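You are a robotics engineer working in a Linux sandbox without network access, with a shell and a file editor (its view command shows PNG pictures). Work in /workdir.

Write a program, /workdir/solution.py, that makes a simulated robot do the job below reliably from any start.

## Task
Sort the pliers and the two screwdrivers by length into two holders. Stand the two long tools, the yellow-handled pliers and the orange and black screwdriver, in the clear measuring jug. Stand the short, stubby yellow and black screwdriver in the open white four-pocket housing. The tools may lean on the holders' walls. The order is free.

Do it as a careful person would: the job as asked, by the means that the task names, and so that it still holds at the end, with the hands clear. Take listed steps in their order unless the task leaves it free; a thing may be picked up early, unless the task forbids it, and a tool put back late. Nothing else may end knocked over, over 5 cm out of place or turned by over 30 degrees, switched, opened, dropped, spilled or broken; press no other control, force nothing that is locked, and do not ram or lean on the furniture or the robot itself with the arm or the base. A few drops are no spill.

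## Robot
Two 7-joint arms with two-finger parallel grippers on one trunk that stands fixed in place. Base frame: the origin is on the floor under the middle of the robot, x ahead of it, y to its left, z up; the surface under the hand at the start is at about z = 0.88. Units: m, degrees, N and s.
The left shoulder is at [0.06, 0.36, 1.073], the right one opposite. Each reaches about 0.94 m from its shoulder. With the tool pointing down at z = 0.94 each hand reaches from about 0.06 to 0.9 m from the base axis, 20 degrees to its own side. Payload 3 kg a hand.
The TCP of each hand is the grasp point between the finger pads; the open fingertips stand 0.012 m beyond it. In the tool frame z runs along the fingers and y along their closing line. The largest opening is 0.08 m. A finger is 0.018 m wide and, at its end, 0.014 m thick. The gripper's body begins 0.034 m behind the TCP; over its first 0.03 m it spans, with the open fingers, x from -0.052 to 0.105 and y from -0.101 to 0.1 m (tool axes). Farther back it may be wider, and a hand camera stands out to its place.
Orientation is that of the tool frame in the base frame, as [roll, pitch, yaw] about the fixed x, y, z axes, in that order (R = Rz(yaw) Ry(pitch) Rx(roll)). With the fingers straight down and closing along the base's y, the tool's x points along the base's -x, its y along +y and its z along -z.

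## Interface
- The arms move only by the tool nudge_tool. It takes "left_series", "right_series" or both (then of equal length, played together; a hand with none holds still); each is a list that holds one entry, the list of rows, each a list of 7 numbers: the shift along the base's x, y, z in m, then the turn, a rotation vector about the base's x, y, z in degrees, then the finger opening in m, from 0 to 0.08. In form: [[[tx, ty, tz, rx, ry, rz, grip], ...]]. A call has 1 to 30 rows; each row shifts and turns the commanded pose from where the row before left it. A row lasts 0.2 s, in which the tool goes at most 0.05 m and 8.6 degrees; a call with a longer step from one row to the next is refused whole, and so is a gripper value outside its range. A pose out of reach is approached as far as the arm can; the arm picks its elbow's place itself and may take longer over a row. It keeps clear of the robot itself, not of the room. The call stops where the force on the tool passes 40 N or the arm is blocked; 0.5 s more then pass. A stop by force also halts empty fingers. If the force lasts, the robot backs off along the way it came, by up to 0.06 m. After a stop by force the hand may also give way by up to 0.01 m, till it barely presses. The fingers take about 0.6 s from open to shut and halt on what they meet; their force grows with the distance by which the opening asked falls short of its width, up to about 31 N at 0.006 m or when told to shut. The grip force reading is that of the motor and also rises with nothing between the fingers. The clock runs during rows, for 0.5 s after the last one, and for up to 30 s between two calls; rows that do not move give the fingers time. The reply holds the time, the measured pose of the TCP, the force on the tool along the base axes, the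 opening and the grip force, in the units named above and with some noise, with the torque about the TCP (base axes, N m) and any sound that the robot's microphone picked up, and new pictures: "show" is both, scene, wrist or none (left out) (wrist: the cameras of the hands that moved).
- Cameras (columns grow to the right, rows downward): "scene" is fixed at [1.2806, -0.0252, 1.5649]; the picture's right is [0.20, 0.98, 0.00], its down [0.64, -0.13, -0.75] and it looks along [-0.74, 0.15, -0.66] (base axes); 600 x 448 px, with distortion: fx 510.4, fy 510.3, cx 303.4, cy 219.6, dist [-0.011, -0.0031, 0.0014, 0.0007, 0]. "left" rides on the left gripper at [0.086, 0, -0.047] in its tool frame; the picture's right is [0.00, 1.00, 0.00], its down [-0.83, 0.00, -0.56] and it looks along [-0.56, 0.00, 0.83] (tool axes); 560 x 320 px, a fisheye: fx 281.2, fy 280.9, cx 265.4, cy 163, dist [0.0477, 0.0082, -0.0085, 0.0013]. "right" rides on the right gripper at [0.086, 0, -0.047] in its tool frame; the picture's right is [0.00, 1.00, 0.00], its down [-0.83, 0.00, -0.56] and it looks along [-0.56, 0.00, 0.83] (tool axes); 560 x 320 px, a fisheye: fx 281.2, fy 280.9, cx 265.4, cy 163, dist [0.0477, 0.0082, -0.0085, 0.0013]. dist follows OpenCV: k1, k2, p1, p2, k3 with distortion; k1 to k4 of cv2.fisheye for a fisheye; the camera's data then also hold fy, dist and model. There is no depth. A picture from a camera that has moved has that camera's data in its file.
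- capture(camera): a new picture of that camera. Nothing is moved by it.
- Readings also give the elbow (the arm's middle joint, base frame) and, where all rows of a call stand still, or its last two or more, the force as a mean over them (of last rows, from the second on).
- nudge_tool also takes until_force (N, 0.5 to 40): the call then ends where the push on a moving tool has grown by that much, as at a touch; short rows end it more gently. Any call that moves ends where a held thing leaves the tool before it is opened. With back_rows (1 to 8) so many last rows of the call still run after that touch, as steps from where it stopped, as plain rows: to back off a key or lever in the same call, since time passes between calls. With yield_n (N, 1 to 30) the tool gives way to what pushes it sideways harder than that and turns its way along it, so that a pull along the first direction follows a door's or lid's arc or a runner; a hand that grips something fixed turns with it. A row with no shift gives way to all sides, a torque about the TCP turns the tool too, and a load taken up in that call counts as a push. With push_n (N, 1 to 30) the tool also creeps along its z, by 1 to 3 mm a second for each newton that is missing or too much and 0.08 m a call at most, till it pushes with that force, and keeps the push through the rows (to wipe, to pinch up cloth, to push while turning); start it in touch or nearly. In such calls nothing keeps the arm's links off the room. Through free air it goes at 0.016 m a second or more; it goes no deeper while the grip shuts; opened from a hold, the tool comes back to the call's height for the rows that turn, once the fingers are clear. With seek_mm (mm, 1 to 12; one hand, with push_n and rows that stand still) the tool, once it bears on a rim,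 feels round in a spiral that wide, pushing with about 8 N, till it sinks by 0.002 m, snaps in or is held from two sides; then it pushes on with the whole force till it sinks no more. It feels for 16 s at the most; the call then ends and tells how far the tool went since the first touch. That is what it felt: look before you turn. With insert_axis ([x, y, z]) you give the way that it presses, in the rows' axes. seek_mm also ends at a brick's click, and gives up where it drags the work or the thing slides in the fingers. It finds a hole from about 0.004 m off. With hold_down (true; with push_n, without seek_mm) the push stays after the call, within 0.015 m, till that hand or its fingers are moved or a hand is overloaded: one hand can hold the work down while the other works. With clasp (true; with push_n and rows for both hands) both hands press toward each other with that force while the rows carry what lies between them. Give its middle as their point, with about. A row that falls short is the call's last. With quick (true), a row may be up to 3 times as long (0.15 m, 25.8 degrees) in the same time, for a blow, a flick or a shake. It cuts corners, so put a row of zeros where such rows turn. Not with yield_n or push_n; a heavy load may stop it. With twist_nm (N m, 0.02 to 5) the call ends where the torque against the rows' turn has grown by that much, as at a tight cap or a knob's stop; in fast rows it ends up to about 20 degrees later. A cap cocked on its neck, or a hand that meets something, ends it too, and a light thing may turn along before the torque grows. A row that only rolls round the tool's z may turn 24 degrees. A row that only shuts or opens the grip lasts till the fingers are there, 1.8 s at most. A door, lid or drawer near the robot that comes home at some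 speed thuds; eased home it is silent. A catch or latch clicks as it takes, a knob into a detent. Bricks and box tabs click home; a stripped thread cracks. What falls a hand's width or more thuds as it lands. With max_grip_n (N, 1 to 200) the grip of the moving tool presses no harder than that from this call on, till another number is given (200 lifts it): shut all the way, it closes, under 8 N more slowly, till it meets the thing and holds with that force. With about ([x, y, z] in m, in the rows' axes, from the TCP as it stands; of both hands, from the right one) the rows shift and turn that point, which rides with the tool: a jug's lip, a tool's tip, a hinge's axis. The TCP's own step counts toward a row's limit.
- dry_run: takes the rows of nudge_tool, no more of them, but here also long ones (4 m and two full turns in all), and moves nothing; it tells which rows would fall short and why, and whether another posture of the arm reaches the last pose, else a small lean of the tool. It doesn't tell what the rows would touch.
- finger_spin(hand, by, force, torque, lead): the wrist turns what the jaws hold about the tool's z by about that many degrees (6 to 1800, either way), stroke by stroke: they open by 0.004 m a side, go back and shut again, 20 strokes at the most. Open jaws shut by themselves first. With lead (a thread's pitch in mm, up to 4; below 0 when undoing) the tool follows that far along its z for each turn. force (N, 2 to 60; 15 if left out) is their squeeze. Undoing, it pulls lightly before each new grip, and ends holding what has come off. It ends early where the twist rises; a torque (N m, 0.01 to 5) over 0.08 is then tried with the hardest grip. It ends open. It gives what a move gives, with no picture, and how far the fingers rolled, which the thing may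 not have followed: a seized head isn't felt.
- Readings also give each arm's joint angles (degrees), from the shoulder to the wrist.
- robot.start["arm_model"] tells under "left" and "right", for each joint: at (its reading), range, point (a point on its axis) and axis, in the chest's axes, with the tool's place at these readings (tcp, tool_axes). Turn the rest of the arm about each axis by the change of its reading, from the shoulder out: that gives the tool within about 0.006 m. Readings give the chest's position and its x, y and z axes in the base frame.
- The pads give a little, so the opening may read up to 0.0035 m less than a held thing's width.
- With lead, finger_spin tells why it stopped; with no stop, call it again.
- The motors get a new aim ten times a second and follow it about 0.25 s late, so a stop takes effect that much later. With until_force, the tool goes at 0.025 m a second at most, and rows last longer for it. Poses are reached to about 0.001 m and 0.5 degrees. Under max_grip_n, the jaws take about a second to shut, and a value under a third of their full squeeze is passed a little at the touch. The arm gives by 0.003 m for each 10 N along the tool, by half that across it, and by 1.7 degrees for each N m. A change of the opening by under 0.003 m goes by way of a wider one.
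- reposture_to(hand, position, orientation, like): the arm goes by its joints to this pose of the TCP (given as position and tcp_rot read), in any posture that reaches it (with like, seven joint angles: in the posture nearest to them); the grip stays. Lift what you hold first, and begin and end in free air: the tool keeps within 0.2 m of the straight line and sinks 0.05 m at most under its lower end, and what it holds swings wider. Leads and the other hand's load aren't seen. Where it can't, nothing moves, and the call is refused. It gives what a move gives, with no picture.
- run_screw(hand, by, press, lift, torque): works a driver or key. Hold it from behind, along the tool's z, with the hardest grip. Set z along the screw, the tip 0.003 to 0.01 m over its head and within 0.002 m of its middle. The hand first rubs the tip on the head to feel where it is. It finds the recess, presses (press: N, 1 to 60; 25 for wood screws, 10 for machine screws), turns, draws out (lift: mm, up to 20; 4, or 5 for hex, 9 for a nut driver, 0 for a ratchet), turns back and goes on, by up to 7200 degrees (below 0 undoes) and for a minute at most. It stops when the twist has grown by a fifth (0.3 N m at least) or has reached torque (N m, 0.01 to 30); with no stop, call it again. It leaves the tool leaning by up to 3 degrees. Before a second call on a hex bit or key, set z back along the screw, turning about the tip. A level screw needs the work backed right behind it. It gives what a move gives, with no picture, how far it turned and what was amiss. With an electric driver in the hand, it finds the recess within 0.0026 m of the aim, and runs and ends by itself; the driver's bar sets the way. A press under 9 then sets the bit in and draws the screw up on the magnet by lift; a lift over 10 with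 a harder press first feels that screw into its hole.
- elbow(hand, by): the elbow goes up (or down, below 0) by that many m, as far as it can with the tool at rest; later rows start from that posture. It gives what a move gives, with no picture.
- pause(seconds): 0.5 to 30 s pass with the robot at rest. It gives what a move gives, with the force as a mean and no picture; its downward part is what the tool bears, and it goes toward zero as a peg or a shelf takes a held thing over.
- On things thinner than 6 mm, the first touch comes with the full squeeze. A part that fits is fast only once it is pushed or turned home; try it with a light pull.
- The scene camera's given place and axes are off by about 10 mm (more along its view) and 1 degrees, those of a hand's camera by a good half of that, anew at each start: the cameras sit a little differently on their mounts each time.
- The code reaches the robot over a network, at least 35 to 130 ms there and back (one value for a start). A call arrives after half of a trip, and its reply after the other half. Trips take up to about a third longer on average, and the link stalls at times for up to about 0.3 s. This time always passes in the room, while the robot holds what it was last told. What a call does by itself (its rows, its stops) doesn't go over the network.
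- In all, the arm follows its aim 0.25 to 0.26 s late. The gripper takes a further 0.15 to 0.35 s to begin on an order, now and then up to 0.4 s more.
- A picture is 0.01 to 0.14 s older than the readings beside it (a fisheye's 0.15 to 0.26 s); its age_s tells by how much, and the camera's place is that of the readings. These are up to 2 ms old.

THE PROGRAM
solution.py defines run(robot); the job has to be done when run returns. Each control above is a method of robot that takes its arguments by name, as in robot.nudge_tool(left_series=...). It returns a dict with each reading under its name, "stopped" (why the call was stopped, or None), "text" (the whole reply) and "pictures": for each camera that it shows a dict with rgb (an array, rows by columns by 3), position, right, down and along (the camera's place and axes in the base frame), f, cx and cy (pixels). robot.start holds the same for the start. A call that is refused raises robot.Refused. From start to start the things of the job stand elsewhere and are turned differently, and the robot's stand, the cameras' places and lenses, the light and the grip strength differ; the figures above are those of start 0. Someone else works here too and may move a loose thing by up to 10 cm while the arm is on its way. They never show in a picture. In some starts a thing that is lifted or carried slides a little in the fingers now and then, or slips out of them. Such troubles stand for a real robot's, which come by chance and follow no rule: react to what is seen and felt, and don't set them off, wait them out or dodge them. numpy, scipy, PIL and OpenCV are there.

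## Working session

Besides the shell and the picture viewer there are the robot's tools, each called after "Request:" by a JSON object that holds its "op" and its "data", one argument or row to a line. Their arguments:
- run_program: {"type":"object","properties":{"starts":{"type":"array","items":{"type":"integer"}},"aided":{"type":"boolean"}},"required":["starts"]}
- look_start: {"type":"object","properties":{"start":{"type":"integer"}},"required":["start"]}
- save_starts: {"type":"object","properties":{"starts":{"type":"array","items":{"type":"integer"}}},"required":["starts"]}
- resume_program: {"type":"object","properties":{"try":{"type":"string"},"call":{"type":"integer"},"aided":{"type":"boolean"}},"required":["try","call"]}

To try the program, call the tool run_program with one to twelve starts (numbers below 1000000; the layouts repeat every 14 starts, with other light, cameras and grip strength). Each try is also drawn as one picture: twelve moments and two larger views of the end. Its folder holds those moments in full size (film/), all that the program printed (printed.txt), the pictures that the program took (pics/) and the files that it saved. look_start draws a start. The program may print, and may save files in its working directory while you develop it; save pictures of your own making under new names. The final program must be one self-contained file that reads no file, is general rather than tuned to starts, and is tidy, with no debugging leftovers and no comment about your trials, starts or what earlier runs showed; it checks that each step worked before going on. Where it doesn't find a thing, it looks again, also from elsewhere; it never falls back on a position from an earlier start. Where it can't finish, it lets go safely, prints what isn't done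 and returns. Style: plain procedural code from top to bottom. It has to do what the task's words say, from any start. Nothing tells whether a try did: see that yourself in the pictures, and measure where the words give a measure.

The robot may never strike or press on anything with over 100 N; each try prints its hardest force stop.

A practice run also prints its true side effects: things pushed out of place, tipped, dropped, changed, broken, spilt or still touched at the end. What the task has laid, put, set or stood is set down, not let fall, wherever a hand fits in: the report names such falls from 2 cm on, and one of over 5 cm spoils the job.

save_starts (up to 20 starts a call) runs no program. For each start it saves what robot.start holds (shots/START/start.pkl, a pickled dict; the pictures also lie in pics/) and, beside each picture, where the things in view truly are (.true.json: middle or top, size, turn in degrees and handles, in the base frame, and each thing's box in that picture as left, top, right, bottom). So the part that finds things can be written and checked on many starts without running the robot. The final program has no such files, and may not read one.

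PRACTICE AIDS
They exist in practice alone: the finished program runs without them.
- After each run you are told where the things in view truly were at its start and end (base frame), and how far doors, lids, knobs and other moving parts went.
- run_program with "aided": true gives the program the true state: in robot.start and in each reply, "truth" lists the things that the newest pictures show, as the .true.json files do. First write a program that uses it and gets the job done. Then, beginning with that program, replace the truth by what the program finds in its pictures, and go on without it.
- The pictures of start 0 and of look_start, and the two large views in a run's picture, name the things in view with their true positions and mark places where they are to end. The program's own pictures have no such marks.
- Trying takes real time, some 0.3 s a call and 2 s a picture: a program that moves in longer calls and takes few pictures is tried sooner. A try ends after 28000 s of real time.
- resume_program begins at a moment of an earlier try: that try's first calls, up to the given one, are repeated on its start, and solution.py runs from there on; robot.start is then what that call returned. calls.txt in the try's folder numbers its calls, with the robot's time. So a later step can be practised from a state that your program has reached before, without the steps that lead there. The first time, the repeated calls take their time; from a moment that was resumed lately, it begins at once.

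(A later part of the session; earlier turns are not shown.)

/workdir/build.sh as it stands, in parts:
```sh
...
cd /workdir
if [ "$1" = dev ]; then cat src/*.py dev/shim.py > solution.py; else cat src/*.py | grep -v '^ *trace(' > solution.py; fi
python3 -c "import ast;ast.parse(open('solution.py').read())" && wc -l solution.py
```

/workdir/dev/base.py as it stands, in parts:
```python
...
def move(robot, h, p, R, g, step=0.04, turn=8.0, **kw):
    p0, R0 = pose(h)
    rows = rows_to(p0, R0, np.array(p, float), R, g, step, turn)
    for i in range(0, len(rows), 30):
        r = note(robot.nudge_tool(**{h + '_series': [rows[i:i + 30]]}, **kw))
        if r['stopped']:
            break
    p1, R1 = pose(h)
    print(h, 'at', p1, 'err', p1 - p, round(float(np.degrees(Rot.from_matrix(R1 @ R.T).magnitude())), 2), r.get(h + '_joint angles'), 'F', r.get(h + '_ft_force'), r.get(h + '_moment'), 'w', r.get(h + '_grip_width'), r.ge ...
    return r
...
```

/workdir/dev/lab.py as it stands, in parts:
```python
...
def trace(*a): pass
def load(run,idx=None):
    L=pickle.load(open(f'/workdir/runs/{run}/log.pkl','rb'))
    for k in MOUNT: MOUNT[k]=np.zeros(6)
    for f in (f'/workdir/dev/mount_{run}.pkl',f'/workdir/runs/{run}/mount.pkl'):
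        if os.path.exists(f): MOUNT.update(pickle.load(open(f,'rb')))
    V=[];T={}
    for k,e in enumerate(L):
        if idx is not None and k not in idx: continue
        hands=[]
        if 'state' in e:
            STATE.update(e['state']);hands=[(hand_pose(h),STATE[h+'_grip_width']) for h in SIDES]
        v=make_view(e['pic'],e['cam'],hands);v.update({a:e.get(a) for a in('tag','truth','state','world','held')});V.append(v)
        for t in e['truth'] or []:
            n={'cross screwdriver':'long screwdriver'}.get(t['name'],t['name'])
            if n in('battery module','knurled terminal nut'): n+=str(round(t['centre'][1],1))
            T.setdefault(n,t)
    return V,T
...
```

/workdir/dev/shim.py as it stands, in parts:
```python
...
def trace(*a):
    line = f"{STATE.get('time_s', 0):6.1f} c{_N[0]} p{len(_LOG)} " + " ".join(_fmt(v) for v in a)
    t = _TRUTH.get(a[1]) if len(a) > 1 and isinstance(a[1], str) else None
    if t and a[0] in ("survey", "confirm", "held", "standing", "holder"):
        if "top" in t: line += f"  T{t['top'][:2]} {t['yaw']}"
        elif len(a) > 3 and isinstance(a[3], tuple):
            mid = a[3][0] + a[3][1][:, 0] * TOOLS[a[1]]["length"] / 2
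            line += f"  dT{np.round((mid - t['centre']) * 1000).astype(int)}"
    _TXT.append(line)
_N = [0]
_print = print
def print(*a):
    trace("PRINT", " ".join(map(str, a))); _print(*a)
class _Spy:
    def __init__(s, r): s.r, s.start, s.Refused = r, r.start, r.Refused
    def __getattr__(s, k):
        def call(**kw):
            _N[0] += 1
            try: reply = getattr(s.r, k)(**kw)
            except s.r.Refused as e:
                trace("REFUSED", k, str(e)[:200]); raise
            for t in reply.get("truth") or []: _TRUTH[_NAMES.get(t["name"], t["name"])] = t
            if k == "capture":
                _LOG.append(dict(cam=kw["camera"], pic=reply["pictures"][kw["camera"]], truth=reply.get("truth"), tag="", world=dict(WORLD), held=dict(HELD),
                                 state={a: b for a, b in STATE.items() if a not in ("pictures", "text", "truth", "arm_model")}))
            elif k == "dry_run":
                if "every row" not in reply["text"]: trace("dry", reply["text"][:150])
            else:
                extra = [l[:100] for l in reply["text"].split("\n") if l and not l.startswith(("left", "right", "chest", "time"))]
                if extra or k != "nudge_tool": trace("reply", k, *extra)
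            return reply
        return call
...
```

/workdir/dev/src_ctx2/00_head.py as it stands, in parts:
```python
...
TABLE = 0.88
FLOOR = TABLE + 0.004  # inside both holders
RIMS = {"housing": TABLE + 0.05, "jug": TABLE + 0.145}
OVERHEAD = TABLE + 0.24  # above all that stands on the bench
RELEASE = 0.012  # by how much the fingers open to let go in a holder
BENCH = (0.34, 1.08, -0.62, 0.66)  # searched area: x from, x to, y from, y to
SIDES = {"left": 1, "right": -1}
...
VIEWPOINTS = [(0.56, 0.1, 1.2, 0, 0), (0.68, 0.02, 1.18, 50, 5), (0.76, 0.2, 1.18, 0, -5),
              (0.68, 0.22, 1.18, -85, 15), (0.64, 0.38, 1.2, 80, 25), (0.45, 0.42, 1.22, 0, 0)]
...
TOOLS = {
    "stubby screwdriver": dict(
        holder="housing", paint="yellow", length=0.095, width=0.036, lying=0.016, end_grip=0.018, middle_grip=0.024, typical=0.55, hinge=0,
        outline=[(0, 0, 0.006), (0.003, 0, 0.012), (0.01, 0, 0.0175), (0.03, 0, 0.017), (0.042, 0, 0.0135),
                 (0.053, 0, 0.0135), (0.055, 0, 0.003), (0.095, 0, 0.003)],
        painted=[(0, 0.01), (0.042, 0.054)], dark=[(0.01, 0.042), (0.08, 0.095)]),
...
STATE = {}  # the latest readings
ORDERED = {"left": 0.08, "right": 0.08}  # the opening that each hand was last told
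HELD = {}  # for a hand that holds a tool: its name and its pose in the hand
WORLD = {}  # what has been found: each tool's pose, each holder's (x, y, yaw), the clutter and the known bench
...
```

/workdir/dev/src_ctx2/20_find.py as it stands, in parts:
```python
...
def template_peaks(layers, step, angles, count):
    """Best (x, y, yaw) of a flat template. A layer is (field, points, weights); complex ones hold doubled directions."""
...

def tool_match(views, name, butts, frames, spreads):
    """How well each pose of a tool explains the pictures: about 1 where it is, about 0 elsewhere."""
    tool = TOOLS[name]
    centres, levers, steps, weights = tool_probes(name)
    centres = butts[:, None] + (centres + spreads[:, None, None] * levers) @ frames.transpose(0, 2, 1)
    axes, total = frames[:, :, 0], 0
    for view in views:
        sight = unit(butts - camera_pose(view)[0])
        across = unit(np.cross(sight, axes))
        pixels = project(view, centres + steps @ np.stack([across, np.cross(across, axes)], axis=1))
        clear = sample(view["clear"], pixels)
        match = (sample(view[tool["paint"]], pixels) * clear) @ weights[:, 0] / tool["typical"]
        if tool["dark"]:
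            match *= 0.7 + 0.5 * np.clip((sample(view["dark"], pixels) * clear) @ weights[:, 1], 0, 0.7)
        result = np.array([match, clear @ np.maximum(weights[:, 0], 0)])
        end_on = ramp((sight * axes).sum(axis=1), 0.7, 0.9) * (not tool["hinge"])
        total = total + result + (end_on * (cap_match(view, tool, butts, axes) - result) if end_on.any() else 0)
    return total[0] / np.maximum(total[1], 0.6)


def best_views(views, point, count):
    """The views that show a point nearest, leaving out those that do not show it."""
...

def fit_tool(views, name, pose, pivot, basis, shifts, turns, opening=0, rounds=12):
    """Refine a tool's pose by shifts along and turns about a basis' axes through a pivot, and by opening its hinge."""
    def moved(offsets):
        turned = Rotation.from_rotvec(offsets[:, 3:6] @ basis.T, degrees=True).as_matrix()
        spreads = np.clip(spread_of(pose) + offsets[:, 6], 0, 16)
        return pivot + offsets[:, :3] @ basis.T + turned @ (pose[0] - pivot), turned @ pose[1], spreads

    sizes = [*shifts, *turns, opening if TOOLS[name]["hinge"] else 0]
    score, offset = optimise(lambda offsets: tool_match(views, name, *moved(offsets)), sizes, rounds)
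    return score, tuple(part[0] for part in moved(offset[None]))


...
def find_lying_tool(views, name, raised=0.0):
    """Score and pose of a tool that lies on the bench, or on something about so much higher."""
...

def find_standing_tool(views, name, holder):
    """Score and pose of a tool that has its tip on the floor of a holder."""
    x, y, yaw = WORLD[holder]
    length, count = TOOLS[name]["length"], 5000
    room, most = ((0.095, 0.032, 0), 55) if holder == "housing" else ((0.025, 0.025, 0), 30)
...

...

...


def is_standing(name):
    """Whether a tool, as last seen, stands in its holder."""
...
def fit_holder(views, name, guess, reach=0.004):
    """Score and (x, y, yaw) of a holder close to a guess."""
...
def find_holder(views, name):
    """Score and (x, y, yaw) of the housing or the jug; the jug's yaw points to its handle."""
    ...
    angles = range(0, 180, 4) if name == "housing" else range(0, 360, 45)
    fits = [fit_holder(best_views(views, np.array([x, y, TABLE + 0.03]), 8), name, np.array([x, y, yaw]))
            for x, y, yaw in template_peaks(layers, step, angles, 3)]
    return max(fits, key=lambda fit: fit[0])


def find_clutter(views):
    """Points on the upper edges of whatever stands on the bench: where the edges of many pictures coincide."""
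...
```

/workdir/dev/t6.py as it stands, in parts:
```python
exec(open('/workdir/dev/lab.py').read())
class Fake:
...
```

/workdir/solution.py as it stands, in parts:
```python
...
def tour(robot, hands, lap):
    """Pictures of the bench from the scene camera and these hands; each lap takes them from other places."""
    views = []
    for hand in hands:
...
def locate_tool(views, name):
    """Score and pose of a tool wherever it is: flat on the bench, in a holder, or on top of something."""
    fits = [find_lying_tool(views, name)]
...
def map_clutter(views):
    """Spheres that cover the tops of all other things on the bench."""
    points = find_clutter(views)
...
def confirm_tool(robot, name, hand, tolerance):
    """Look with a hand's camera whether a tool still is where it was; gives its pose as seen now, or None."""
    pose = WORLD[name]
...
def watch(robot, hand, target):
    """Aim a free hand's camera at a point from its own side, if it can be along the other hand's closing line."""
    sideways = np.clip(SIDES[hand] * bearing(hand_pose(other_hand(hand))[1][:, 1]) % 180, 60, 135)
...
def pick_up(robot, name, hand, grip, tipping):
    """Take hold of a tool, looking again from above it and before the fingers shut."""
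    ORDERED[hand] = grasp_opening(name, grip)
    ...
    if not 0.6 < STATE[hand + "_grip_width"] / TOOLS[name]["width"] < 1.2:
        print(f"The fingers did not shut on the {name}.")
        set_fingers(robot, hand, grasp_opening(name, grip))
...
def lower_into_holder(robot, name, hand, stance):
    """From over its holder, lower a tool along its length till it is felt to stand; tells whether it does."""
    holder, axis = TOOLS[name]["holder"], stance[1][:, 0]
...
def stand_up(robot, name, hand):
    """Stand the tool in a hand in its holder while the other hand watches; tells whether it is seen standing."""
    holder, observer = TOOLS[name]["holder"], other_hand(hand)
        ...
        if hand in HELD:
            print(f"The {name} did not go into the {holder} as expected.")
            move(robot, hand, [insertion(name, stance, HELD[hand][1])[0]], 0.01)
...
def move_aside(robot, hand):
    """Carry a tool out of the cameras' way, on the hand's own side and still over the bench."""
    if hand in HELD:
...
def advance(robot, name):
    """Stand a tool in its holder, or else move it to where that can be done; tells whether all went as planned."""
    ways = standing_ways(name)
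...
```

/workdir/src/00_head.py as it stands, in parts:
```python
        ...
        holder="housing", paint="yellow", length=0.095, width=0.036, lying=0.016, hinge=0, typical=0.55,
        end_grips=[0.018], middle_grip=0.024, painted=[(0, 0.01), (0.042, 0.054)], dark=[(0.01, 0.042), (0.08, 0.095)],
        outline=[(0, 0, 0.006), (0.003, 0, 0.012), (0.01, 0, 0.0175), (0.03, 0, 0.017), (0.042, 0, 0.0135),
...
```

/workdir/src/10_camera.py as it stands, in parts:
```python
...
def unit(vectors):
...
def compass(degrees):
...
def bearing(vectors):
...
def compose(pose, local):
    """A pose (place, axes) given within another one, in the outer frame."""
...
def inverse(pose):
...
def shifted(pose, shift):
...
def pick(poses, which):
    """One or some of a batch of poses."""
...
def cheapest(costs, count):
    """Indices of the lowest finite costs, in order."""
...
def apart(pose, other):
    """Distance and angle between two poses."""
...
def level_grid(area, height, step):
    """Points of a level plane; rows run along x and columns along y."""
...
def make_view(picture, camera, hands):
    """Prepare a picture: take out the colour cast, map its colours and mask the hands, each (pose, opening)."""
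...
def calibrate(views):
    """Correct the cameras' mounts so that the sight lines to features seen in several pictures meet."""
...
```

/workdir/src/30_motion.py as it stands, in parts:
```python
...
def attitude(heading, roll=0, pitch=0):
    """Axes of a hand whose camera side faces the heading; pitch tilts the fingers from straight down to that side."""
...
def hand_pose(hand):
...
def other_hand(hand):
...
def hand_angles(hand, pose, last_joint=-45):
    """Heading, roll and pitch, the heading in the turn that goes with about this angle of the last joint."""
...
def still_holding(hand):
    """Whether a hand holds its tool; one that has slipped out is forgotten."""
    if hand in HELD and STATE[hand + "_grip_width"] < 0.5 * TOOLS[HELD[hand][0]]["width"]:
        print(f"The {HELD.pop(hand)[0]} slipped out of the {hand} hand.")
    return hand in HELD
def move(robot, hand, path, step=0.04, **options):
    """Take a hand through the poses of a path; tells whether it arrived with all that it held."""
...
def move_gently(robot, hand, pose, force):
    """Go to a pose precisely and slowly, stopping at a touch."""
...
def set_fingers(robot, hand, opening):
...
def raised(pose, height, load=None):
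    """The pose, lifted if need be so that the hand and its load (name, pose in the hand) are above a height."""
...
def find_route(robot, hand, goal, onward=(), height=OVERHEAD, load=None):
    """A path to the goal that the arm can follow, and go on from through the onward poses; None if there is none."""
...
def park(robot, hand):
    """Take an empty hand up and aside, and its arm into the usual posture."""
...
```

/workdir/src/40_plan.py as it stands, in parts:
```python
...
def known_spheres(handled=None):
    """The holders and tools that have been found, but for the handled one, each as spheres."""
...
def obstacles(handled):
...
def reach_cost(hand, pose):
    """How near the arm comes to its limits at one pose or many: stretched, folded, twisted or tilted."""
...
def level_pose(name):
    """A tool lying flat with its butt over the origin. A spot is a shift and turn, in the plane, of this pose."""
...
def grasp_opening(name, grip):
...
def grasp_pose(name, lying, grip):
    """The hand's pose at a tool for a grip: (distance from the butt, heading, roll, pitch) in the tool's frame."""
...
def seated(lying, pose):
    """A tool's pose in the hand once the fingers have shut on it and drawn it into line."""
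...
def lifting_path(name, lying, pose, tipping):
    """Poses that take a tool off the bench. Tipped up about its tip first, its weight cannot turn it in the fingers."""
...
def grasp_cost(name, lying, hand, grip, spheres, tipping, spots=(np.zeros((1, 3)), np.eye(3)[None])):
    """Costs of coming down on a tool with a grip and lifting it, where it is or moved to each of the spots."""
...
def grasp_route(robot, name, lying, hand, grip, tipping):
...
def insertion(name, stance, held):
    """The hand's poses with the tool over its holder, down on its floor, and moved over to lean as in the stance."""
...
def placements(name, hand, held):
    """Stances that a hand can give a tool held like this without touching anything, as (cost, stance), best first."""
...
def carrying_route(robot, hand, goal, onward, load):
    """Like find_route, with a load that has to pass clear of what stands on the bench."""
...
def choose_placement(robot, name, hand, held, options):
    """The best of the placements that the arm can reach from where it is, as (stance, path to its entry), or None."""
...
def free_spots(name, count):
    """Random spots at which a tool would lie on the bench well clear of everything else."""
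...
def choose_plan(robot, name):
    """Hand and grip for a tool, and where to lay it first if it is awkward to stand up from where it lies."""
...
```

```bash
cd /workdir && cat > src/50_job.py <<'EOF'


# ---------------------------------------------------------------- looking

def look(robot, *cameras):
    hands = [(hand_pose(hand), STATE[hand + "_grip_width"]) for hand in SIDES]
    return [make_view(robot.capture(camera=camera)["pictures"][camera], camera, hands) for camera in cameras]


def tour(robot, hands, lap):
    """Pictures of the bench from the scene camera and these hands; each lap takes them from other places."""
    views = []
    for hand in hands:
        park(robot, hand)
    for hand in hands:
        side = SIDES[hand]
        for x, y, z, swing, pitch in VIEWPOINTS:
            x, y, swing = x - (0, 0.08, 0)[lap], y + (0, 0, 0.1)[lap], swing + (0, 30, -25)[lap]
            move(robot, hand, [(np.array([x, side * y, z]), attitude(180 + side * swing, 0, pitch))])
            views += look(robot, hand)
        park(robot, hand)
    return views + look(robot, "scene")


def locate_tool(views, name):
    """Score and pose of a tool wherever it is: flat on the bench, in a holder, or on top of something."""
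    fits = [find_lying_tool(views, name)]
    if fits[0][0] < 0.8 or name in WORLD:
        fits += [find_standing_tool(views, name, holder) for holder in RIMS if holder in WORLD]
    if max(fit[0] for fit in fits) < 0.65:
        fits += [find_lying_tool(views, name, height) for height in (0.02, 0.045, 0.07)]
    unmoved = [name in WORLD and apart(pose, WORLD[name])[0] < 0.04 for _, pose in fits]
    score, (butt, frame, spread) = fits[np.argmax([fit[0] for fit in fits] + 0.2 * np.array(unmoved))]
    across = unit(np.cross(Z, frame[:, 0]))
    if TOOLS[name]["hinge"]:
        across = frame[:, 1] * np.sign(frame[:, 1] @ across + 1e-9)
    return score, (butt, np.column_stack([frame[:, 0], across, np.cross(frame[:, 0], across)]), spread)


def map_clutter(views):
    """Spheres that cover the tops of all other things on the bench."""
    points = find_clutter(views)
    for spheres in known_spheres():
        points = points[(cdist(points[:, :2], spheres[:, :2]) - spheres[:, 3]).min(axis=1) > 0.02]
    grid = level_grid(BENCH, 0, 0.008)
    cells = np.minimum(np.rint((points[:, :2] - grid[0, 0, :2]) / 0.008).astype(int), np.subtract(grid.shape[:2], 1))
    np.maximum.at(grid[..., 2], tuple(cells.T), points[:, 2])
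    grid[..., 2] = ndimage.grey_closing(grid[..., 2], size=(10, 10))
    tops = grid[grid[..., 2] > 0]
    return np.column_stack([tops, np.full(len(tops), 0.002)])


def survey(robot):
    """Find the holders and the tools anew, looking from elsewhere for what is missing.

    While one hand holds a tool, the other looks only for the holders and for what stands in them.
    """
    missing, views = [*RIMS, *(name for name in TOOLS if not HELD or is_standing(name))], []
    for lap in range(3):
        views += tour(robot, [hand for hand in SIDES if hand not in HELD], lap)
        if "bench" not in WORLD:
            calibrate(views)
        for name in list(missing):
            if name in RIMS:
                score, found = find_holder(views, name)
            else:
                score, found = find_standing_tool(views, name, TOOLS[name]["holder"]) if HELD else locate_tool(views, name)
            trace("survey", name, score, found)
            if score > (0.55 if name in TOOLS else 0.18 if name in WORLD or lap == 2 else 0.27):
                WORLD[name] = found
                missing.remove(name)
        if not missing or (HELD and not set(missing) & set(RIMS)):
            break
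    if not HELD:
        for name in missing:
            WORLD.pop(name, None)
        WORLD["clutter"] = map_clutter(views)
    if "bench" not in WORLD and known_spheres():
        extent = np.vstack(known_spheres())[:, :2]
        WORLD["bench"] = extent.min(axis=0), extent.max(axis=0)


def confirm_tool(robot, name, hand, tolerance):
    """Look with a hand's camera whether a tool still is where it was; gives its pose as seen now, or None."""
    pose, tool = WORLD[name], TOOLS[name]
    off_bench = pose[0][2] > TABLE + tool["lying"] + 0.001
    score, found = fit_tool(look(robot, hand), name, pose, pose[0] + tool["middle_grip"] * pose[1][:, 0], pose[1],
                            (0.004, 0.004, 0.002 * off_bench), (0, 2 * off_bench, 3), 0.5, least_seen=0.15)
    distance, angle = apart(found, pose)
    trace("confirm", name, score, found, distance, angle)
    if score > 0.6 and distance < tolerance and angle < 15:
        return found
    print(f"Not seen where expected: the {name}.")
    return None


def confirm_holder(views, holder):
    score, found = fit_holder(views, holder, WORLD[holder], 0.003)
    distance = np.linalg.norm(found[:2] - WORLD[holder][:2])
    trace("holder", holder, score, found, distance)
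    return score > 0.13 and distance < 0.009


def measure_held(views, hand):
    """Take note if a tool has clearly slid or pivoted in the fingers; tells whether it was seen."""
    name, held = HELD[hand]
    pose = hand_pose(hand)
    expected = compose(pose, held)
    unmoved = fit_tool(views, name, expected, *pose, (0, 0, 0), (0, 0, 0), rounds=1)[0]
    score, found = max((fit_tool(views, name, expected, *pose, (shift, 0, shift), (0, angle, 0))
                        for shift, angle in ((0.002, 3), (0.008, 25))), key=lambda fit: fit[0])
    middle = TOOLS[name]["length"] / 2 * X, np.eye(3)
    distance, angle = apart(compose(found, middle), compose(expected, middle))
    trace("held", name, score, found, expected, unmoved, distance, angle)
    if score > max(0.55, 1.2 * unmoved) and (distance > 0.008 or angle > 11):
        print(f"Shifted in the fingers: the {name}.")
        HELD[hand] = name, compose(inverse(pose), found)
    return score > 0.55


def watch(robot, hand, target):
    """Aim a free hand's camera at a point from its own side, if it can be along the other hand's closing line."""
    sideways = np.clip(SIDES[hand] * bearing(hand_pose(other_hand(hand))[1][:, 1]) % 180, 60, 135)
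    for distance, side in product((0.3, 0.38, 0.48), (sideways, 95, 120)):
        eye = target + distance * compass(SIDES[hand] * side) + max(0.17, OVERHEAD + 0.03 - target[2]) * Z
        axes = attitude(SIDES[hand] * side, 0, 34 - np.degrees(np.arctan2(distance, eye[2] - target[2])))
        pose = eye - axes @ (0.086, 0, -0.047), axes
        path = np.isfinite(reach_cost(hand, pose)) and find_route(robot, hand, pose)
        if path and move(robot, hand, path):
            return


# ---------------------------------------------------------------- the job

def pick_up(robot, name, hand, grip, tipping):
    """Take hold of a tool, looking again from above it and before the fingers shut."""
    ORDERED[hand] = grasp_opening(name, grip)
    path = grasp_route(robot, name, WORLD[name], hand, grip, tipping)
    seen = path and move(robot, hand, path) and confirm_tool(robot, name, hand, 0.015)
    if not seen:
        return False
    WORLD[name] = seen
    if not (move_gently(robot, hand, grasp_pose(name, seen, grip), 5) and confirm_tool(robot, name, hand, 0.009)):
        return False
    set_fingers(robot, hand, 0)
    trace("shut", name, STATE[hand + "_grip_width"], STATE[hand + "_finger_force"])
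    if not 0.6 < STATE[hand + "_grip_width"] / TOOLS[name]["width"] < 1.2:
        print(f"The fingers did not shut on the {name}.")
        set_fingers(robot, hand, grasp_opening(name, grip))
        return False
    pose = hand_pose(hand)
    HELD[hand] = name, seated(seen, pose)
    return move(robot, hand, lifting_path(name, seen, pose, tipping), 0.02)


def put_down(robot, hand, grip, lying):
    """Lay the tool in a hand flat on the bench in a pose; the hand opens only once it is down."""
    name = HELD[hand][0]
    pose = grasp_pose(name, lying, grip)
    path = carrying_route(robot, hand, raised(pose, TABLE + 0.02, HELD[hand]), [pose], HELD[hand])
    if not (path and move(robot, hand, path, 0.03)):
        return False
    move_gently(robot, hand, pose, 6)
    trace("laid", name, hand_pose(hand)[0] - pose[0])
    if hand not in HELD or hand_pose(hand)[0][2] > pose[0][2] + 0.012:
        return False
    del HELD[hand]
    set_fingers(robot, hand, grasp_opening(name, grip))
    WORLD[name] = lying
    seen = move(robot, hand, [shifted(hand_pose(hand), 0.1 * Z)], 0.02) and confirm_tool(robot, name, hand, 0.02)
    WORLD[name] = seen or lying
    return bool(seen)


def lower_into_holder(robot, name, hand, stance):
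    """From over its holder, lower a tool along its length till it is felt to stand; tells whether it does."""
    holder, axis = TOOLS[name]["holder"], stance[1][:, 0]
    entry, down, leaning = insertion(name, stance, HELD[hand][1])
    touched = not (move_gently(robot, hand, entry, 3) and move_gently(robot, hand, shifted(down, -0.008 * axis), 3))
    trace("lowered", name, hand_pose(hand)[0] - down[0], touched)
    if hand not in HELD or apart(hand_pose(hand), down)[0] > 0.014:
        return False
    if not confirm_holder(look(robot, other_hand(hand), hand, "scene"), holder):
        return False
    if not touched:
        move(robot, hand, [shifted(down, 0.012 * axis)], 0.002, until_force=2.5)
    trace("touch", name, hand_pose(hand)[0] - down[0])
    if hand not in HELD or not STATE["stopped"]:
        return False
    if holder == "housing":
        move(robot, hand, [shifted(hand_pose(hand), 0.002 * Z)])
        move(robot, hand, [shifted(hand_pose(hand), leaning[0] - down[0])], 0.002, until_force=2)
        trace("eased", name, hand_pose(hand)[0] - leaning[0])
    return hand in HELD


def stand_up(robot, name, hand):
    """Stand the tool in a hand in its holder while the other hand watches; tells whether it is seen standing."""
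    holder, observer = TOOLS[name]["holder"], other_hand(hand)
    for _ in range(5):
        if hand not in HELD:
            return False
        held = HELD[hand][1]
        choice = choose_placement(robot, name, hand, held, placements(name, hand, held))
        if not choice:
            return False
        stance, path = choice
        trace("stance", name, hand, stance, hand_angles(hand, path[-1]), len(path))
        if not move(robot, hand, path, 0.03):
            continue
        watch(robot, observer, np.append(WORLD[holder][:2], (FLOOR + path[-1][0][2]) / 2))
        views = look(robot, observer, hand, "scene")
        if not (still_holding(hand) and measure_held(views, hand)) or apart(HELD[hand][1], held)[1] > 8:
            park(robot, observer)
            continue
        if confirm_holder(views, holder) and lower_into_holder(robot, name, hand, stance):
            del HELD[hand]
            set_fingers(robot, hand, STATE[hand + "_grip_width"] + RELEASE)
            move(robot, hand, [shifted(hand_pose(hand), -0.06 * stance[1][:, 0])], 0.01)
            move(robot, hand, [raised(hand_pose(hand), OVERHEAD)])
            score, WORLD[name] = find_standing_tool(look(robot, observer, hand, "scene"), name, holder)
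            trace("standing", name, score, WORLD[name], is_standing(name))
            return score > 0.55 and is_standing(name)
        if hand in HELD:
            print(f"The {name} did not go into the {holder} as expected.")
            move(robot, hand, [insertion(name, stance, HELD[hand][1])[0]], 0.01)
            park(robot, observer)
            move_aside(robot, hand)
            survey(robot)
    return False


def move_aside(robot, hand):
    """Carry a tool out of the cameras' way, on the hand's own side and still over the bench."""
    if hand in HELD:
        pose, load = hand_pose(hand), HELD[hand]
        place = np.array([max(0.62, WORLD["bench"][0][0] + 0.15), 0.42 * SIDES[hand], TABLE])
        goal = raised((place, attitude(180, 0, hand_angles(hand, pose)[2])), CARRY, load)
        move(robot, hand, carrying_route(robot, hand, goal, [], load) or [raised(pose, CARRY, load)], 0.03)


def lay_aside(robot, hand, grip):
    """Lay a tool that is still held on a free spot nearby; failing that, lower it where it is till it touches."""
    name = HELD[hand][0]
    spots, level = free_spots(name, 3000), level_pose(name)
    costs = grasp_cost(name, level, hand, grip, obstacles(name), False, spots) if len(spots[0]) else np.zeros(0)
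    for index in cheapest(costs + 3 * np.linalg.norm(spots[0] - hand_pose(hand)[0], axis=1), 8):
        if hand in HELD:
            put_down(robot, hand, grip, compose(pick(spots, index), level))
    if hand in HELD:
        pose = hand_pose(hand)
        move_gently(robot, hand, (np.append(pose[0][:2], TABLE + 0.018), pose[1]), 4)
        HELD.pop(hand, None)
        set_fingers(robot, hand, grasp_opening(name, grip))


def advance(robot, name):
    """Stand a tool in its holder, or else move it to where that can be done; tells whether all went as planned."""
    plan = choose_plan(robot, name)
    trace("way", name, plan)
    if not plan:
        print(f"No hand can take the {name} from there.")
        return False
    hand, grip, spot = plan
    done = pick_up(robot, name, hand, grip, not spot)
    done = done and (put_down(robot, hand, grip, spot) if spot else stand_up(robot, name, hand))
    if hand in HELD:
        park(robot, other_hand(hand))
        lay_aside(robot, hand, grip)
    return done


def run(robot):
    STATE.update(robot.start)
    survey(robot)
    tries, checked = dict.fromkeys(TOOLS, 9), True
    while True:
        waiting = [name for name, tool in TOOLS.items()
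                   if tries[name] and name in WORLD and tool["holder"] in WORLD and not is_standing(name)]
        if checked and not waiting:
            break
        done = False
        if waiting:
            tries[waiting[0]] -= 1
            done = advance(robot, waiting[0])
        for hand in sorted(SIDES, key=lambda hand: hand_pose(hand)[0][2]):
            park(robot, hand)
        if not done:
            survey(robot)
        checked = not done
    for name, tool in TOOLS.items():
        print(f"{'Done' if is_standing(name) else 'Not done'}: stand the {name} in the {tool['holder']}.")
EOF
python3 - <<'EOF'
def sub(f,a,b,n=1):
    s=open(f).read(); assert s.count(a)>=1,(f,a); open(f,'w').write(s.replace(a,b) if n==0 else s.replace(a,b,n))
F='src/20_find.py'
sub(F,'def tool_match(views, name, butts, frames, spreads):','def tool_match(views, name, butts, frames, spreads, least_seen=0.6):')
sub(F,'np.maximum(total[1], 0.6)','np.maximum(total[1], least_seen)')
sub(F,'opening=0, rounds=12):','opening=0, rounds=12, least_seen=0.6):')
sub(F,'tool_match(views, name, *moved(offsets)), sizes','tool_match(views, name, *moved(offsets), least_seen), sizes')
sub(F,'''    fits = [fit_holder(best_views(views, np.array([x, y, TABLE + 0.03]), 8), name, np.array([x, y, yaw]))
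            for x, y, yaw in template_peaks(layers, step, angles, 3)]
    return max(fits, key=lambda fit: fit[0])''','''    guesses = template_peaks(layers, step, angles, 8)
    if name in WORLD:
        guesses = [WORLD[name], *sorted(guesses, key=lambda guess: np.linalg.norm((guess - WORLD[name])[:2]) > 0.15)]
    fits = [fit_holder(best_views(views, np.array([x, y, TABLE + 0.03]), 8), name, np.array([x, y, yaw]))
            for x, y, yaw in guesses[:4]]
    near = [name in WORLD and np.linalg.norm((found - WORLD[name])[:2]) < 0.15 for _, found in fits]
    return fits[np.argmax([fit[0] for fit in fits] + 0.1 * np.array(near))]''')
sub('src/30_motion.py','''print(f"The {HELD.pop(hand)[0]} slipped out of the {hand} hand.")''','''print(f"Slipped out of the {hand} hand: the {HELD.pop(hand)[0]}.")''')
S='dev/shim.py'
sub(S,'''            line += f"  dT{np.round((mid - t['centre']) * 1000).astype(int)}"''','''            line += f"  dT{np.round((mid - t['centre']) * 1000).astype(int)}"
            if a[0] == "held": line += f" dE{np.round((a[4][0] + a[4][1][:, 0] * TOOLS[a[1]]['length'] / 2 - t['centre']) * 1000).astype(int)}"
            if a[0] in ("held", "standing") and t.get("handles"): line += f" Tinc {np.degrees(np.arcsin(unit(np.subtract(t['handles'][0], t['centre']))[2])):.0f}"''')
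sub(S,'''pic=reply["pictures"][kw["camera"]], truth''','''pic=_small(reply["pictures"][kw["camera"]]), truth''')
sub(S,'''class _Spy:''','''def _small(p): return dict(p, rgb=cv2.imencode(".jpg", p["rgb"], [cv2.IMWRITE_JPEG_QUALITY, 97, cv2.IMWRITE_JPEG_SAMPLING_FACTOR, cv2.IMWRITE_JPEG_SAMPLING_FACTOR_444])[1])
class _Spy:''')
sub(S,'''[l[:100] for l in reply["text"].split("\\n") if l and not l.startswith(("left", "right", "chest", "time"))]''','''[l[:100] for l in reply["text"].split("\\n") if l and not l.startswith(("left_", "right_", "chest", "time"))]''')
sub('dev/lab.py',"        hands=[]\n","        hands=[]\n        if e['pic']['rgb'].ndim<3: e['pic']['rgb']=cv2.imdecode(e['pic']['rgb'],1)\n")
EOF
cat dev/mont.py; ./build.sh dev
```

```text
import pickle,sys,cv2,numpy as np
def mont(ims,cols,out='/workdir/dev/m0.png',rgb=True):
    h=max(i.shape[0] for i in ims);w=max(i.shape[1] for i in ims)
    M=np.zeros((h*((len(ims)+cols-1)//cols),w*cols,3),np.uint8)
    for k,i in enumerate(ims):
        if i.ndim==2: i=np.dstack([i]*3)
        M[k//cols*h:k//cols*h+i.shape[0],k%cols*w:k%cols*w+i.shape[1]]=i
    cv2.imwrite(out,M[:,:,::-1] if rgb else M)
if __name__=='__main__':
    L=pickle.load(open(sys.argv[1]+'/log.pkl','rb'))
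    idx=[int(a) for a in sys.argv[3:]] or range(len(L))
    ims=[]
    for k in idx:
        im=np.ascontiguousarray(L[k]['pic']['rgb']).copy()
        cv2.putText(im,f"{k} {L[k]['tag']}",(4,14),0,0.5,(0,255,255),1);ims.append(im)
    mont(ims,int(sys.argv[2]))
1322 solution.py
```

```bash
cd /workdir && sed -i "s|im=np.ascontiguousarray(L\[k\]\['pic'\]\['rgb'\]).copy()|im=L[k]['pic']['rgb']; im=cv2.imdecode(im,1) if im.ndim<3 else np.ascontiguousarray(im).copy()|" dev/mont.py && grep -n imdecode dev/mont.py | cut -c1-60
```

```text
14:        im=L[k]['pic']['rgb']; im=cv2.imdecode(im,1) if i
```

Request:
{"op": "run_program", "data": {
  "starts": [42,45,46,47],
  "aided": true
}}

```text
start 42: the program ran to its end; ended at 975 s after 538 calls; force stops 0; side effects: none; picture: runs/015_start42/film.png
truly, at the start (base frame, m): pliers middle [0.649, -0.206, 0.888], turned -163.0 degrees; jug top [0.705, 0.215, 0.884], turned -63.0 degrees; cross screwdriver middle [0.639, 0.454, 0.895], turned 136.0 degrees; stubby screwdriver middle [0.529, 0.132, 0.896], turned -35.0 degrees; housing top [0.789, 0.041, 0.884], turned 178.0 degrees; measuring jug middle [0.712, 0.202, 0.952], turned -63.0 degrees; knurled terminal nut middle [0.804, 0.35, 0.946], turned -87.0 degrees; battery module middle [0.8, 0.42, 0.913], turned -87.0 degrees; knurled terminal nut middle [0.865, -0.14, 0.946], turned -94.0 degrees; knurled terminal nut middle [0.796, 0.49, 0.946], turned -87.0 degrees; knurled terminal nut middle [0.855, -0.28, 0.946], turned -94.0 degrees; module housing middle [0.789, 0.041, 0.905], turned 178.0 degrees; battery module middle [0.86, -0.21, 0.913], turned -94.0 degrees
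truly, at the end (base frame, m): pliers middle [0.723, -0.416, 0.888], turned -117.0 degrees; jug top [0.705, 0.215, 0.884], turned -63.0 degrees; cross screwdriver middle [0.735, 0.216, 0.985], turned -176.0 degrees; stubby screwdriver middle [0.713, 0.041, 0.916], turned 86.0 degrees; housing top [0.788, 0.041, 0.884], turned 178.0 degrees; measuring jug middle [0.712, 0.202, 0.952], turned -63.0 degrees; knurled terminal nut middle [0.796, 0.49, 0.946], turned -87.0 degrees
truly, parts that move: emergency stop button slides from 0 (shut) to 8 (open) mm: 0 at the start, 0 to 0 on the way, 0 at the end; reset button slides from 0 (shut) to 3 (open) mm: -0 at the start, -0 to -0 on the way, -0 at the end; test button slides from 0 (shut) to 3 (open) mm: -0 at the start, -0 to -0 on the way, -0 at the end; probe switch turns from 0 (shut) to 90 (open) degrees: 0 at the start, 0 to 0 on the way, 0 at the end; test range dial turns from 0 (shut) to 90 (open) degrees: 0 at the start, 0 to 0 on the way, 0 at the end; tester power switch turns from 0 (shut) to 90 (open) degrees: 90 at the start, 90 to 90 on the way, 90 at the end; sprung test pins slides from 0 (shut) to 8 (open) mm: -0 at the start, -0 to -0 on the way, -0 at the end; left clamp arm turns from 0 (shut) to 85 (open) degrees: 0 at the start, 0 to 0 on the way, 0 at the end
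Slipped out of the right hand: the pliers.
Slipped out of the right hand: the pliers.
Slipped out of the right hand: the pliers.
Slipped out of the right hand: the pliers.
Not seen where expected: the long screwdriver.
Done: stand the stubby screwdriver in the housing.
Not done: stand the pliers in the jug.
Done: stand the long screwdriver in the jug.

start 45: the program ran to its end; ended at 411 s after 250 calls; force stops 0; side effects: none; picture: runs/015_start45/film.png
truly, at the start (base frame, m): pliers middle [0.666, -0.25, 0.888], turned 145.0 degrees; jug top [0.936, 0.188, 0.884], turned 154.0 degrees; cross screwdriver middle [0.674, 0.38, 0.895], turned -10.0 degrees; stubby screwdriver middle [0.644, 0.157, 0.896], turned 19.0 degrees; housing top [0.829, 0.032, 0.884], turned 177.0 degrees; knurled terminal nut middle [0.915, -0.14, 0.946], turned -94.0 degrees; knurled terminal nut middle [0.905, -0.279, 0.946], turned -94.0 degrees; battery module middle [0.91, -0.21, 0.913], turned -94.0 degrees; module housing middle [0.829, 0.032, 0.905], turned 177.0 degrees; knurled terminal nut middle [0.854, 0.35, 0.946], turned -87.0 degrees; sponge middle [0.85, -0.425, 0.896]; battery module middle [0.85, 0.42, 0.913], turned -87.0 degrees; knurled terminal nut middle [0.846, 0.49, 0.946], turned -87.0 degrees
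truly, at the end (base frame, m): pliers middle [0.924, 0.206, 0.965], turned -7.0 degrees; jug top [0.935, 0.188, 0.884], turned 154.0 degrees; cross screwdriver middle [0.904, 0.192, 0.981], turned -29.0 degrees; stubby screwdriver middle [0.751, 0.041, 0.916], turned -88.0 degrees; housing top [0.829, 0.033, 0.884], turned 177.0 degrees
truly, parts that move: emergency stop button slides from 0 (shut) to 8 (open) mm: 0 at the start, 0 to 0 on the way, 0 at the end; reset button slides from 0 (shut) to 3 (open) mm: -0 at the start, -0 to -0 on the way, -0 at the end; test button slides from 0 (shut) to 3 (open) mm: -0 at the start, -0 to -0 on the way, -0 at the end; probe switch turns from 0 (shut) to 90 (open) degrees: 0 at the start, 0 to 0 on the way, 0 at the end; test range dial turns from 0 (shut) to 90 (open) degrees: 0 at the start, 0 to 0 on the way, 0 at the end; right clamp arm turns from 0 (shut) to 85 (open) degrees: 0 at the start, 0 to 0 on the way, 0 at the end; sprung test pins slides from 0 (shut) to 8 (open) mm: -0 at the start, -0 to -0 on the way, -0 at the end; tester power switch turns from 0 (shut) to 90 (open) degrees: 90 at the start, 90 to 90 on the way, 90 at the end
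Done: stand the stubby screwdriver in the housing.
Done: stand the pliers in the jug.
Done: stand the long screwdriver in the jug.

start 46: the program ran to its end; ended at 514 s after 322 calls; force stops 0; side effects: none; picture: runs/015_start46/film.png
truly, at the start (base frame, m): pliers middle [0.618, -0.169, 0.888], turned 90.0 degrees; jug top [0.765, 0.124, 0.884], turned 42.0 degrees; cross screwdriver middle [0.577, 0.367, 0.895], turned -24.0 degrees; stubby screwdriver middle [0.566, 0.041, 0.896], turned 176.0 degrees; housing top [0.735, -0.104, 0.884], turned -72.0 degrees; knurled terminal nut middle [0.804, 0.35, 0.946], turned -87.0 degrees; module housing middle [0.735, -0.104, 0.905], turned -72.0 degrees; measuring jug middle [0.776, 0.134, 0.952], turned 42.0 degrees; battery module middle [0.8, 0.42, 0.913], turned -87.0 degrees; knurled terminal nut middle [0.796, 0.49, 0.946], turned -87.0 degrees; knurled terminal nut middle [0.865, -0.14, 0.946], turned -94.0 degrees; reset button middle [1.018, 0.337, 1.044], slid to -0.0 (shut 0.0, open 0.003); knurled terminal nut middle [0.855, -0.28, 0.946], turned -94.0 degrees; battery module middle [0.86, -0.21, 0.913], turned -94.0 degrees; emergency stop button middle [1.04, 0.28, 1.07], slid to 0.0 (shut 0.0, open 0.008); probe switch middle [0.97, 0.315, 0.93], turned to 0.0 degrees (shut 0.0, open 90.0)
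truly, at the end (base frame, m): pliers middle [0.752, 0.131, 0.964], turned -7.0 degrees; jug top [0.765, 0.123, 0.884], turned 42.0 degrees; cross screwdriver middle [0.738, 0.112, 0.983], turned 41.0 degrees; stubby screwdriver middle [0.718, -0.033, 0.92], turned 34.0 degrees; housing top [0.736, -0.101, 0.884], turned -73.0 degrees; knurled terminal nut middle [0.796, 0.49, 0.946], turned -87.0 degrees
truly, parts that move: reset button slides from 0 (shut) to 3 (open) mm: -0 at the start, -0 to -0 on the way, -0 at the end; emergency stop button slides from 0 (shut) to 8 (open) mm: 0 at the start, 0 to 0 on the way, 0 at the end; probe switch turns from 0 (shut) to 90 (open) degrees: 0 at the start, 0 to 0 on the way, 0 at the end; test button slides from 0 (shut) to 3 (open) mm: -0 at the start, -0 to -0 on the way, -0 at the end; test range dial turns from 0 (shut) to 90 (open) degrees: 0 at the start, 0 to 0 on the way, 0 at the end; tester power switch turns from 0 (shut) to 90 (open) degrees: 90 at the start, 90 to 90 on the way, 90 at the end; right clamp arm turns from 0 (shut) to 85 (open) degrees: 0 at the start, 0 to 0 on the way, 0 at the end; air shut-off valve turns from 0 (shut) to 90 (open) degrees: 90 at the start, 90 to 90 on the way, 90 at the end
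Slipped out of the left hand: the stubby screwdriver.
Slipped out of the left hand: the stubby screwdriver.
Slipped out of the right hand: the pliers.
Shifted in the fingers: the pliers.
Shifted in the fingers: the long screwdriver.
Done: stand the stubby screwdriver in the housing.
Done: stand the pliers in the jug.
Done: stand the long screwdriver in the jug.

start 47: the program ran to its end; ended at 844 s after 453 calls; force stops 0; side effects: none; picture: runs/015_start47/film.png
truly, at the start (base frame, m): pliers middle [0.508, -0.065, 0.888], turned -130.0 degrees; jug top [0.678, 0.129, 0.884], turned -4.0 degrees; cross screwdriver middle [0.545, 0.419, 0.895], turned -8.0 degrees; stubby screwdriver middle [0.468, 0.146, 0.896], turned -12.0 degrees; housing top [0.755, -0.005, 0.884], turned -176.0 degrees; knurled terminal nut middle [0.754, 0.3, 0.946], turned -87.0 degrees; measuring jug middle [0.693, 0.128, 0.952], turned -4.0 degrees; knurled terminal nut middle [0.746, 0.44, 0.946], turned -87.0 degrees; battery module middle [0.75, 0.37, 0.913], turned -87.0 degrees; module housing middle [0.755, -0.005, 0.905], turned -176.0 degrees; knurled terminal nut middle [0.815, -0.19, 0.946], turned -94.0 degrees
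truly, at the end (base frame, m): pliers middle [0.682, 0.105, 0.967], turned 81.0 degrees; jug top [0.678, 0.129, 0.884], turned -4.0 degrees; cross screwdriver middle [0.702, 0.147, 0.985], turned -108.0 degrees; stubby screwdriver middle [0.689, -0.018, 0.914], turned 157.0 degrees; housing top [0.754, -0.006, 0.884], turned -175.0 degrees; knurled terminal nut middle [0.746, 0.44, 0.946], turned -87.0 degrees; knurled terminal nut middle [0.754, 0.3, 0.946], turned -87.0 degrees; battery module middle [0.75, 0.37, 0.913], turned -87.0 degrees; sponge middle [0.75, -0.475, 0.896]
truly, parts that move: emergency stop button slides from 0 (shut) to 8 (open) mm: 0 at the start, 0 to 0 on the way, 0 at the end; test button slides from 0 (shut) to 3 (open) mm: -0 at the start, -0 to -0 on the way, -0 at the end; reset button slides from 0 (shut) to 3 (open) mm: -0 at the start, -0 to -0 on the way, -0 at the end; probe switch turns from 0 (shut) to 90 (open) degrees: 0 at the start, 0 to 0 on the way, 0 at the end; test range dial turns from 0 (shut) to 90 (open) degrees: 0 at the start, 0 to 0 on the way, 0 at the end; tester power switch turns from 0 (shut) to 90 (open) degrees: 90 at the start, 90 to 90 on the way, 90 at the end; charge start button slides from 0 (shut) to 3 (open) mm: -0 at the start, -0 to -0 on the way, -0 at the end; air shut-off valve turns from 0 (shut) to 90 (open) degrees: 90 at the start, 90 to 90 on the way, 90 at the end
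No hand can take the stubby screwdriver from there.
No hand can take the stubby screwdriver from there.
No hand can take the stubby screwdriver from there.
No hand can take the stubby screwdriver from there.
No hand can take the stubby screwdriver from there.
No hand can take the stubby screwdriver from there.
No hand can take the stubby screwdriver from there.
No hand can take the stubby screwdriver from there.
Not done: stand the stubby screwdriver in the housing.
Done: stand the pliers in the jug.
Done: stand the long screwdriver in the jug.
```

```bash
cd /workdir && python3 dev/tr.py 42 | cut -c1-175 | awk 'NR<=62'
```

```text
== runs/015_start42
   0.0 c2 p0 reply nudge_tool left joints allow a turn about the tool's z of: [270.0, -190.0]
   2.3 c4 p0 reply nudge_tool right joints allow a turn about the tool's z of: [190.0, -260.0]
   5.3 c5 p0 reply nudge_tool left joints allow a turn about the tool's z of: [230.0, -90.0]
   8.0 c7 p1 reply nudge_tool left joints allow a turn about the tool's z of: [300.0, -40.0]
  10.6 c9 p2 reply nudge_tool left joints allow a turn about the tool's z of: [230.0, -110.0]
  13.4 c11 p3 reply nudge_tool left joints allow a turn about the tool's z of: [150.0, -180.0]
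  17.0 c13 p4 reply nudge_tool left joints allow a turn about the tool's z of: [260.0, -70.0]
  21.8 c14 p4 reply nudge_tool left joints allow a turn about the tool's z of: [280.0, -50.0]
  23.4 c16 p5 reply nudge_tool left joints allow a turn about the tool's z of: [260.0, -190.0]
  26.8 c18 p6 reply nudge_tool right joints allow a turn about the tool's z of: [90.0, -230.0]
  29.8 c20 p7 reply nudge_tool right joints allow a turn about the tool's z of: [40.0, -300.0]
  32.4 c22 p8 reply nudge_tool right joints allow a turn about the tool's z of: [110.0, -230.0]
  35.2 c24 p9 reply nudge_tool right joints allow a turn about the tool's z of: [190.0, -150.0]
  38.8 c26 p10 reply nudge_tool right joints allow a turn about the tool's z of: [70.0, -260.0]
  43.7 c27 p10 reply nudge_tool right joints allow a turn about the tool's z of: [50.0, -280.0]
  45.3 c29 p11 reply nudge_tool right joints allow a turn about the tool's z of: [190.0, -260.0]

  48.8 c31 p13 survey | housin 0.53  | jug 0.39  | stubby 0.95 dT[ 1 -2  0] | pliers 1.03 dT[ 1 -8  0] | long s 0.99 dT[ 0 -3  0]
  48.8 c31 p13 ways stubby ((0.2 r 0.018 45) (0.4 r 0.018 36) (0.8 l 0.018 45) (1 r 0.018 26))
  48.8 c33 p13 way stubby (right (0.018 0 0 45) None)
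  48.8 c35 p13 reply nudge_tool right joints allow a turn about the tool's z of: [180.0, -150.0]
  65.7 c36 p13 reply nudge_tool right joints allow a turn about the tool's z of: [180.0, -150.0]
  68.0 c37 p14 confirm stubby 1.377 [0.4918 0.1587 0.8960 yaw -36.7 inc -0.0] 0.001546 1.656  dT[ 1 -2  0]
  68.0 c38 p14 reply nudge_tool right joints allow a turn about the tool's z of: [170.0, -160.0]
  72.6 c39 p14 reply nudge_tool right joints allow a turn about the tool's z of: [170.0, -160.0]
  73.6 c40 p15 confirm stubby 1.648 [0.4920 0.1622 0.8960 yaw -38.3 inc -0.0] 0.003486 1.685  dT[0 1 0]
  73.6 c41 p15 reply nudge_tool right joints allow a turn about the tool's z of: [170.0, -160.0]
  75.8 c41 p15 shut stubby 0.0352 24.1
  75.8 c42 p15 reply nudge_tool right joints allow a turn about the tool's z of: [220.0, -140.0]
  79.9 c43 p15 stance stubby right [0.6991 0.0721 0.9766 yaw -47.1 inc 77.0] (284.6 6.25 -33.88) 3
  79.9 c44 p15 reply nudge_tool right joints allow a turn about the tool's z of: [210.0, -150.0]
  84.1 c46 p15 reply nudge_tool left joints allow a turn about the tool's z of: [130.0, -210.0]
  88.2 c49 p18 held stubby 1.356 [0.6972 0.0729 1.0421 yaw -39.2 inc 79.7] [0.6969 0.0756 1.0386 yaw -48.0 inc 76.8] 0.8095 0.003012 3.361  dT[-1  0  1] dE[-1  0 -2] Tinc 76
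  88.2 c49 p18 holder housing 0.282 [ 0.7897  0.0421 -1.8771] 0.001446  T[0.789, 0.041] 178.0
  88.2 c50 p18 reply nudge_tool right joints allow a turn about the tool's z of: [220.0, -150.0]
  89.8 c51 p18 reply nudge_tool right joints allow a turn about the tool's z of: [220.0, -150.0]
  92.8 c51 p18 lowered stubby [-0.0014  0.0008  0.0077] False
  92.8 c54 p21 holder housing 0.234 [ 0.7895  0.0424 -2.1646] 0.001477  T[0.789, 0.041] 178.0
  92.8 c55 p21 reply nudge_tool right joints allow a turn about the tool's z of: [220.0, -140.0] stopped in row 6 (right hand): force; the com
  95.2 c55 p21 touch stubby [ 0.     -0.0006  0.0005]
  95.2 c56 p21 reply nudge_tool right joints allow a turn about the tool's z of: [220.0, -140.0]
  96.2 c57 p21 reply nudge_tool right joints allow a turn about the tool's z of: [220.0, -150.0] stopped in row 7 (right hand): force; the com
  98.4 c57 p21 eased stubby [ 0.0006 -0.0006  0.0022]
  98.4 c58 p21 reply nudge_tool right joints allow a turn about the tool's z of: [220.0, -150.0]
 100.3 c59 p21 reply nudge_tool right joints allow a turn about the tool's z of: [220.0, -150.0]
 102.5 c60 p21 reply nudge_tool right joints allow a turn about the tool's z of: [200.0, -150.0]
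 104.2 c63 p24 standing stubby 0.5124 [0.7163 0.0406 0.9765 yaw 90.3 inc 76.9] True  dT[ 3 10 14] Tinc 54
 104.2 c65 p24 reply nudge_tool right joints allow a turn about the tool's z of: [190.0, -270.0]
 109.6 c67 p24 reply nudge_tool left joints allow a turn about the tool's z of: [260.0, -190.0]
 113.6 c68 p24 reply nudge_tool left joints allow a turn about the tool's z of: [230.0, -90.0]
 116.5 c70 p25 reply nudge_tool left joints allow a turn about the tool's z of: [300.0, -40.0]
 119.1 c72 p26 reply nudge_tool left joints allow a turn about the tool's z of: [240.0, -100.0]
 121.7 c74 p27 reply nudge_tool left joints allow a turn about the tool's z of: [150.0, -180.0]
 125.3 c76 p28 reply nudge_tool left joints allow a turn about the tool's z of: [260.0, -70.0]
 130.1 c77 p28 reply nudge_tool left joints allow a turn about the tool's z of: [280.0, -50.0]
 131.7 c79 p29 reply nudge_tool left joints allow a turn about the tool's z of: [260.0, -190.0]
 135.3 c81 p30 reply nudge_tool right joints allow a turn about the tool's z of: [90.0, -230.0]
 138.2 c83 p31 reply nudge_tool right joints allow a turn about the tool's z of: [30.0, -310.0]
 140.8 c85 p32 reply nudge_tool right joints allow a turn about the tool's z of: [100.0, -240.0]
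 143.4 c87 p33 reply nudge_tool right joints allow a turn about the tool's z of: [180.0, -160.0]
 147.2 c89 p34 reply nudge_tool right joints allow a turn about the tool's z of: [60.0, -300.0]
```

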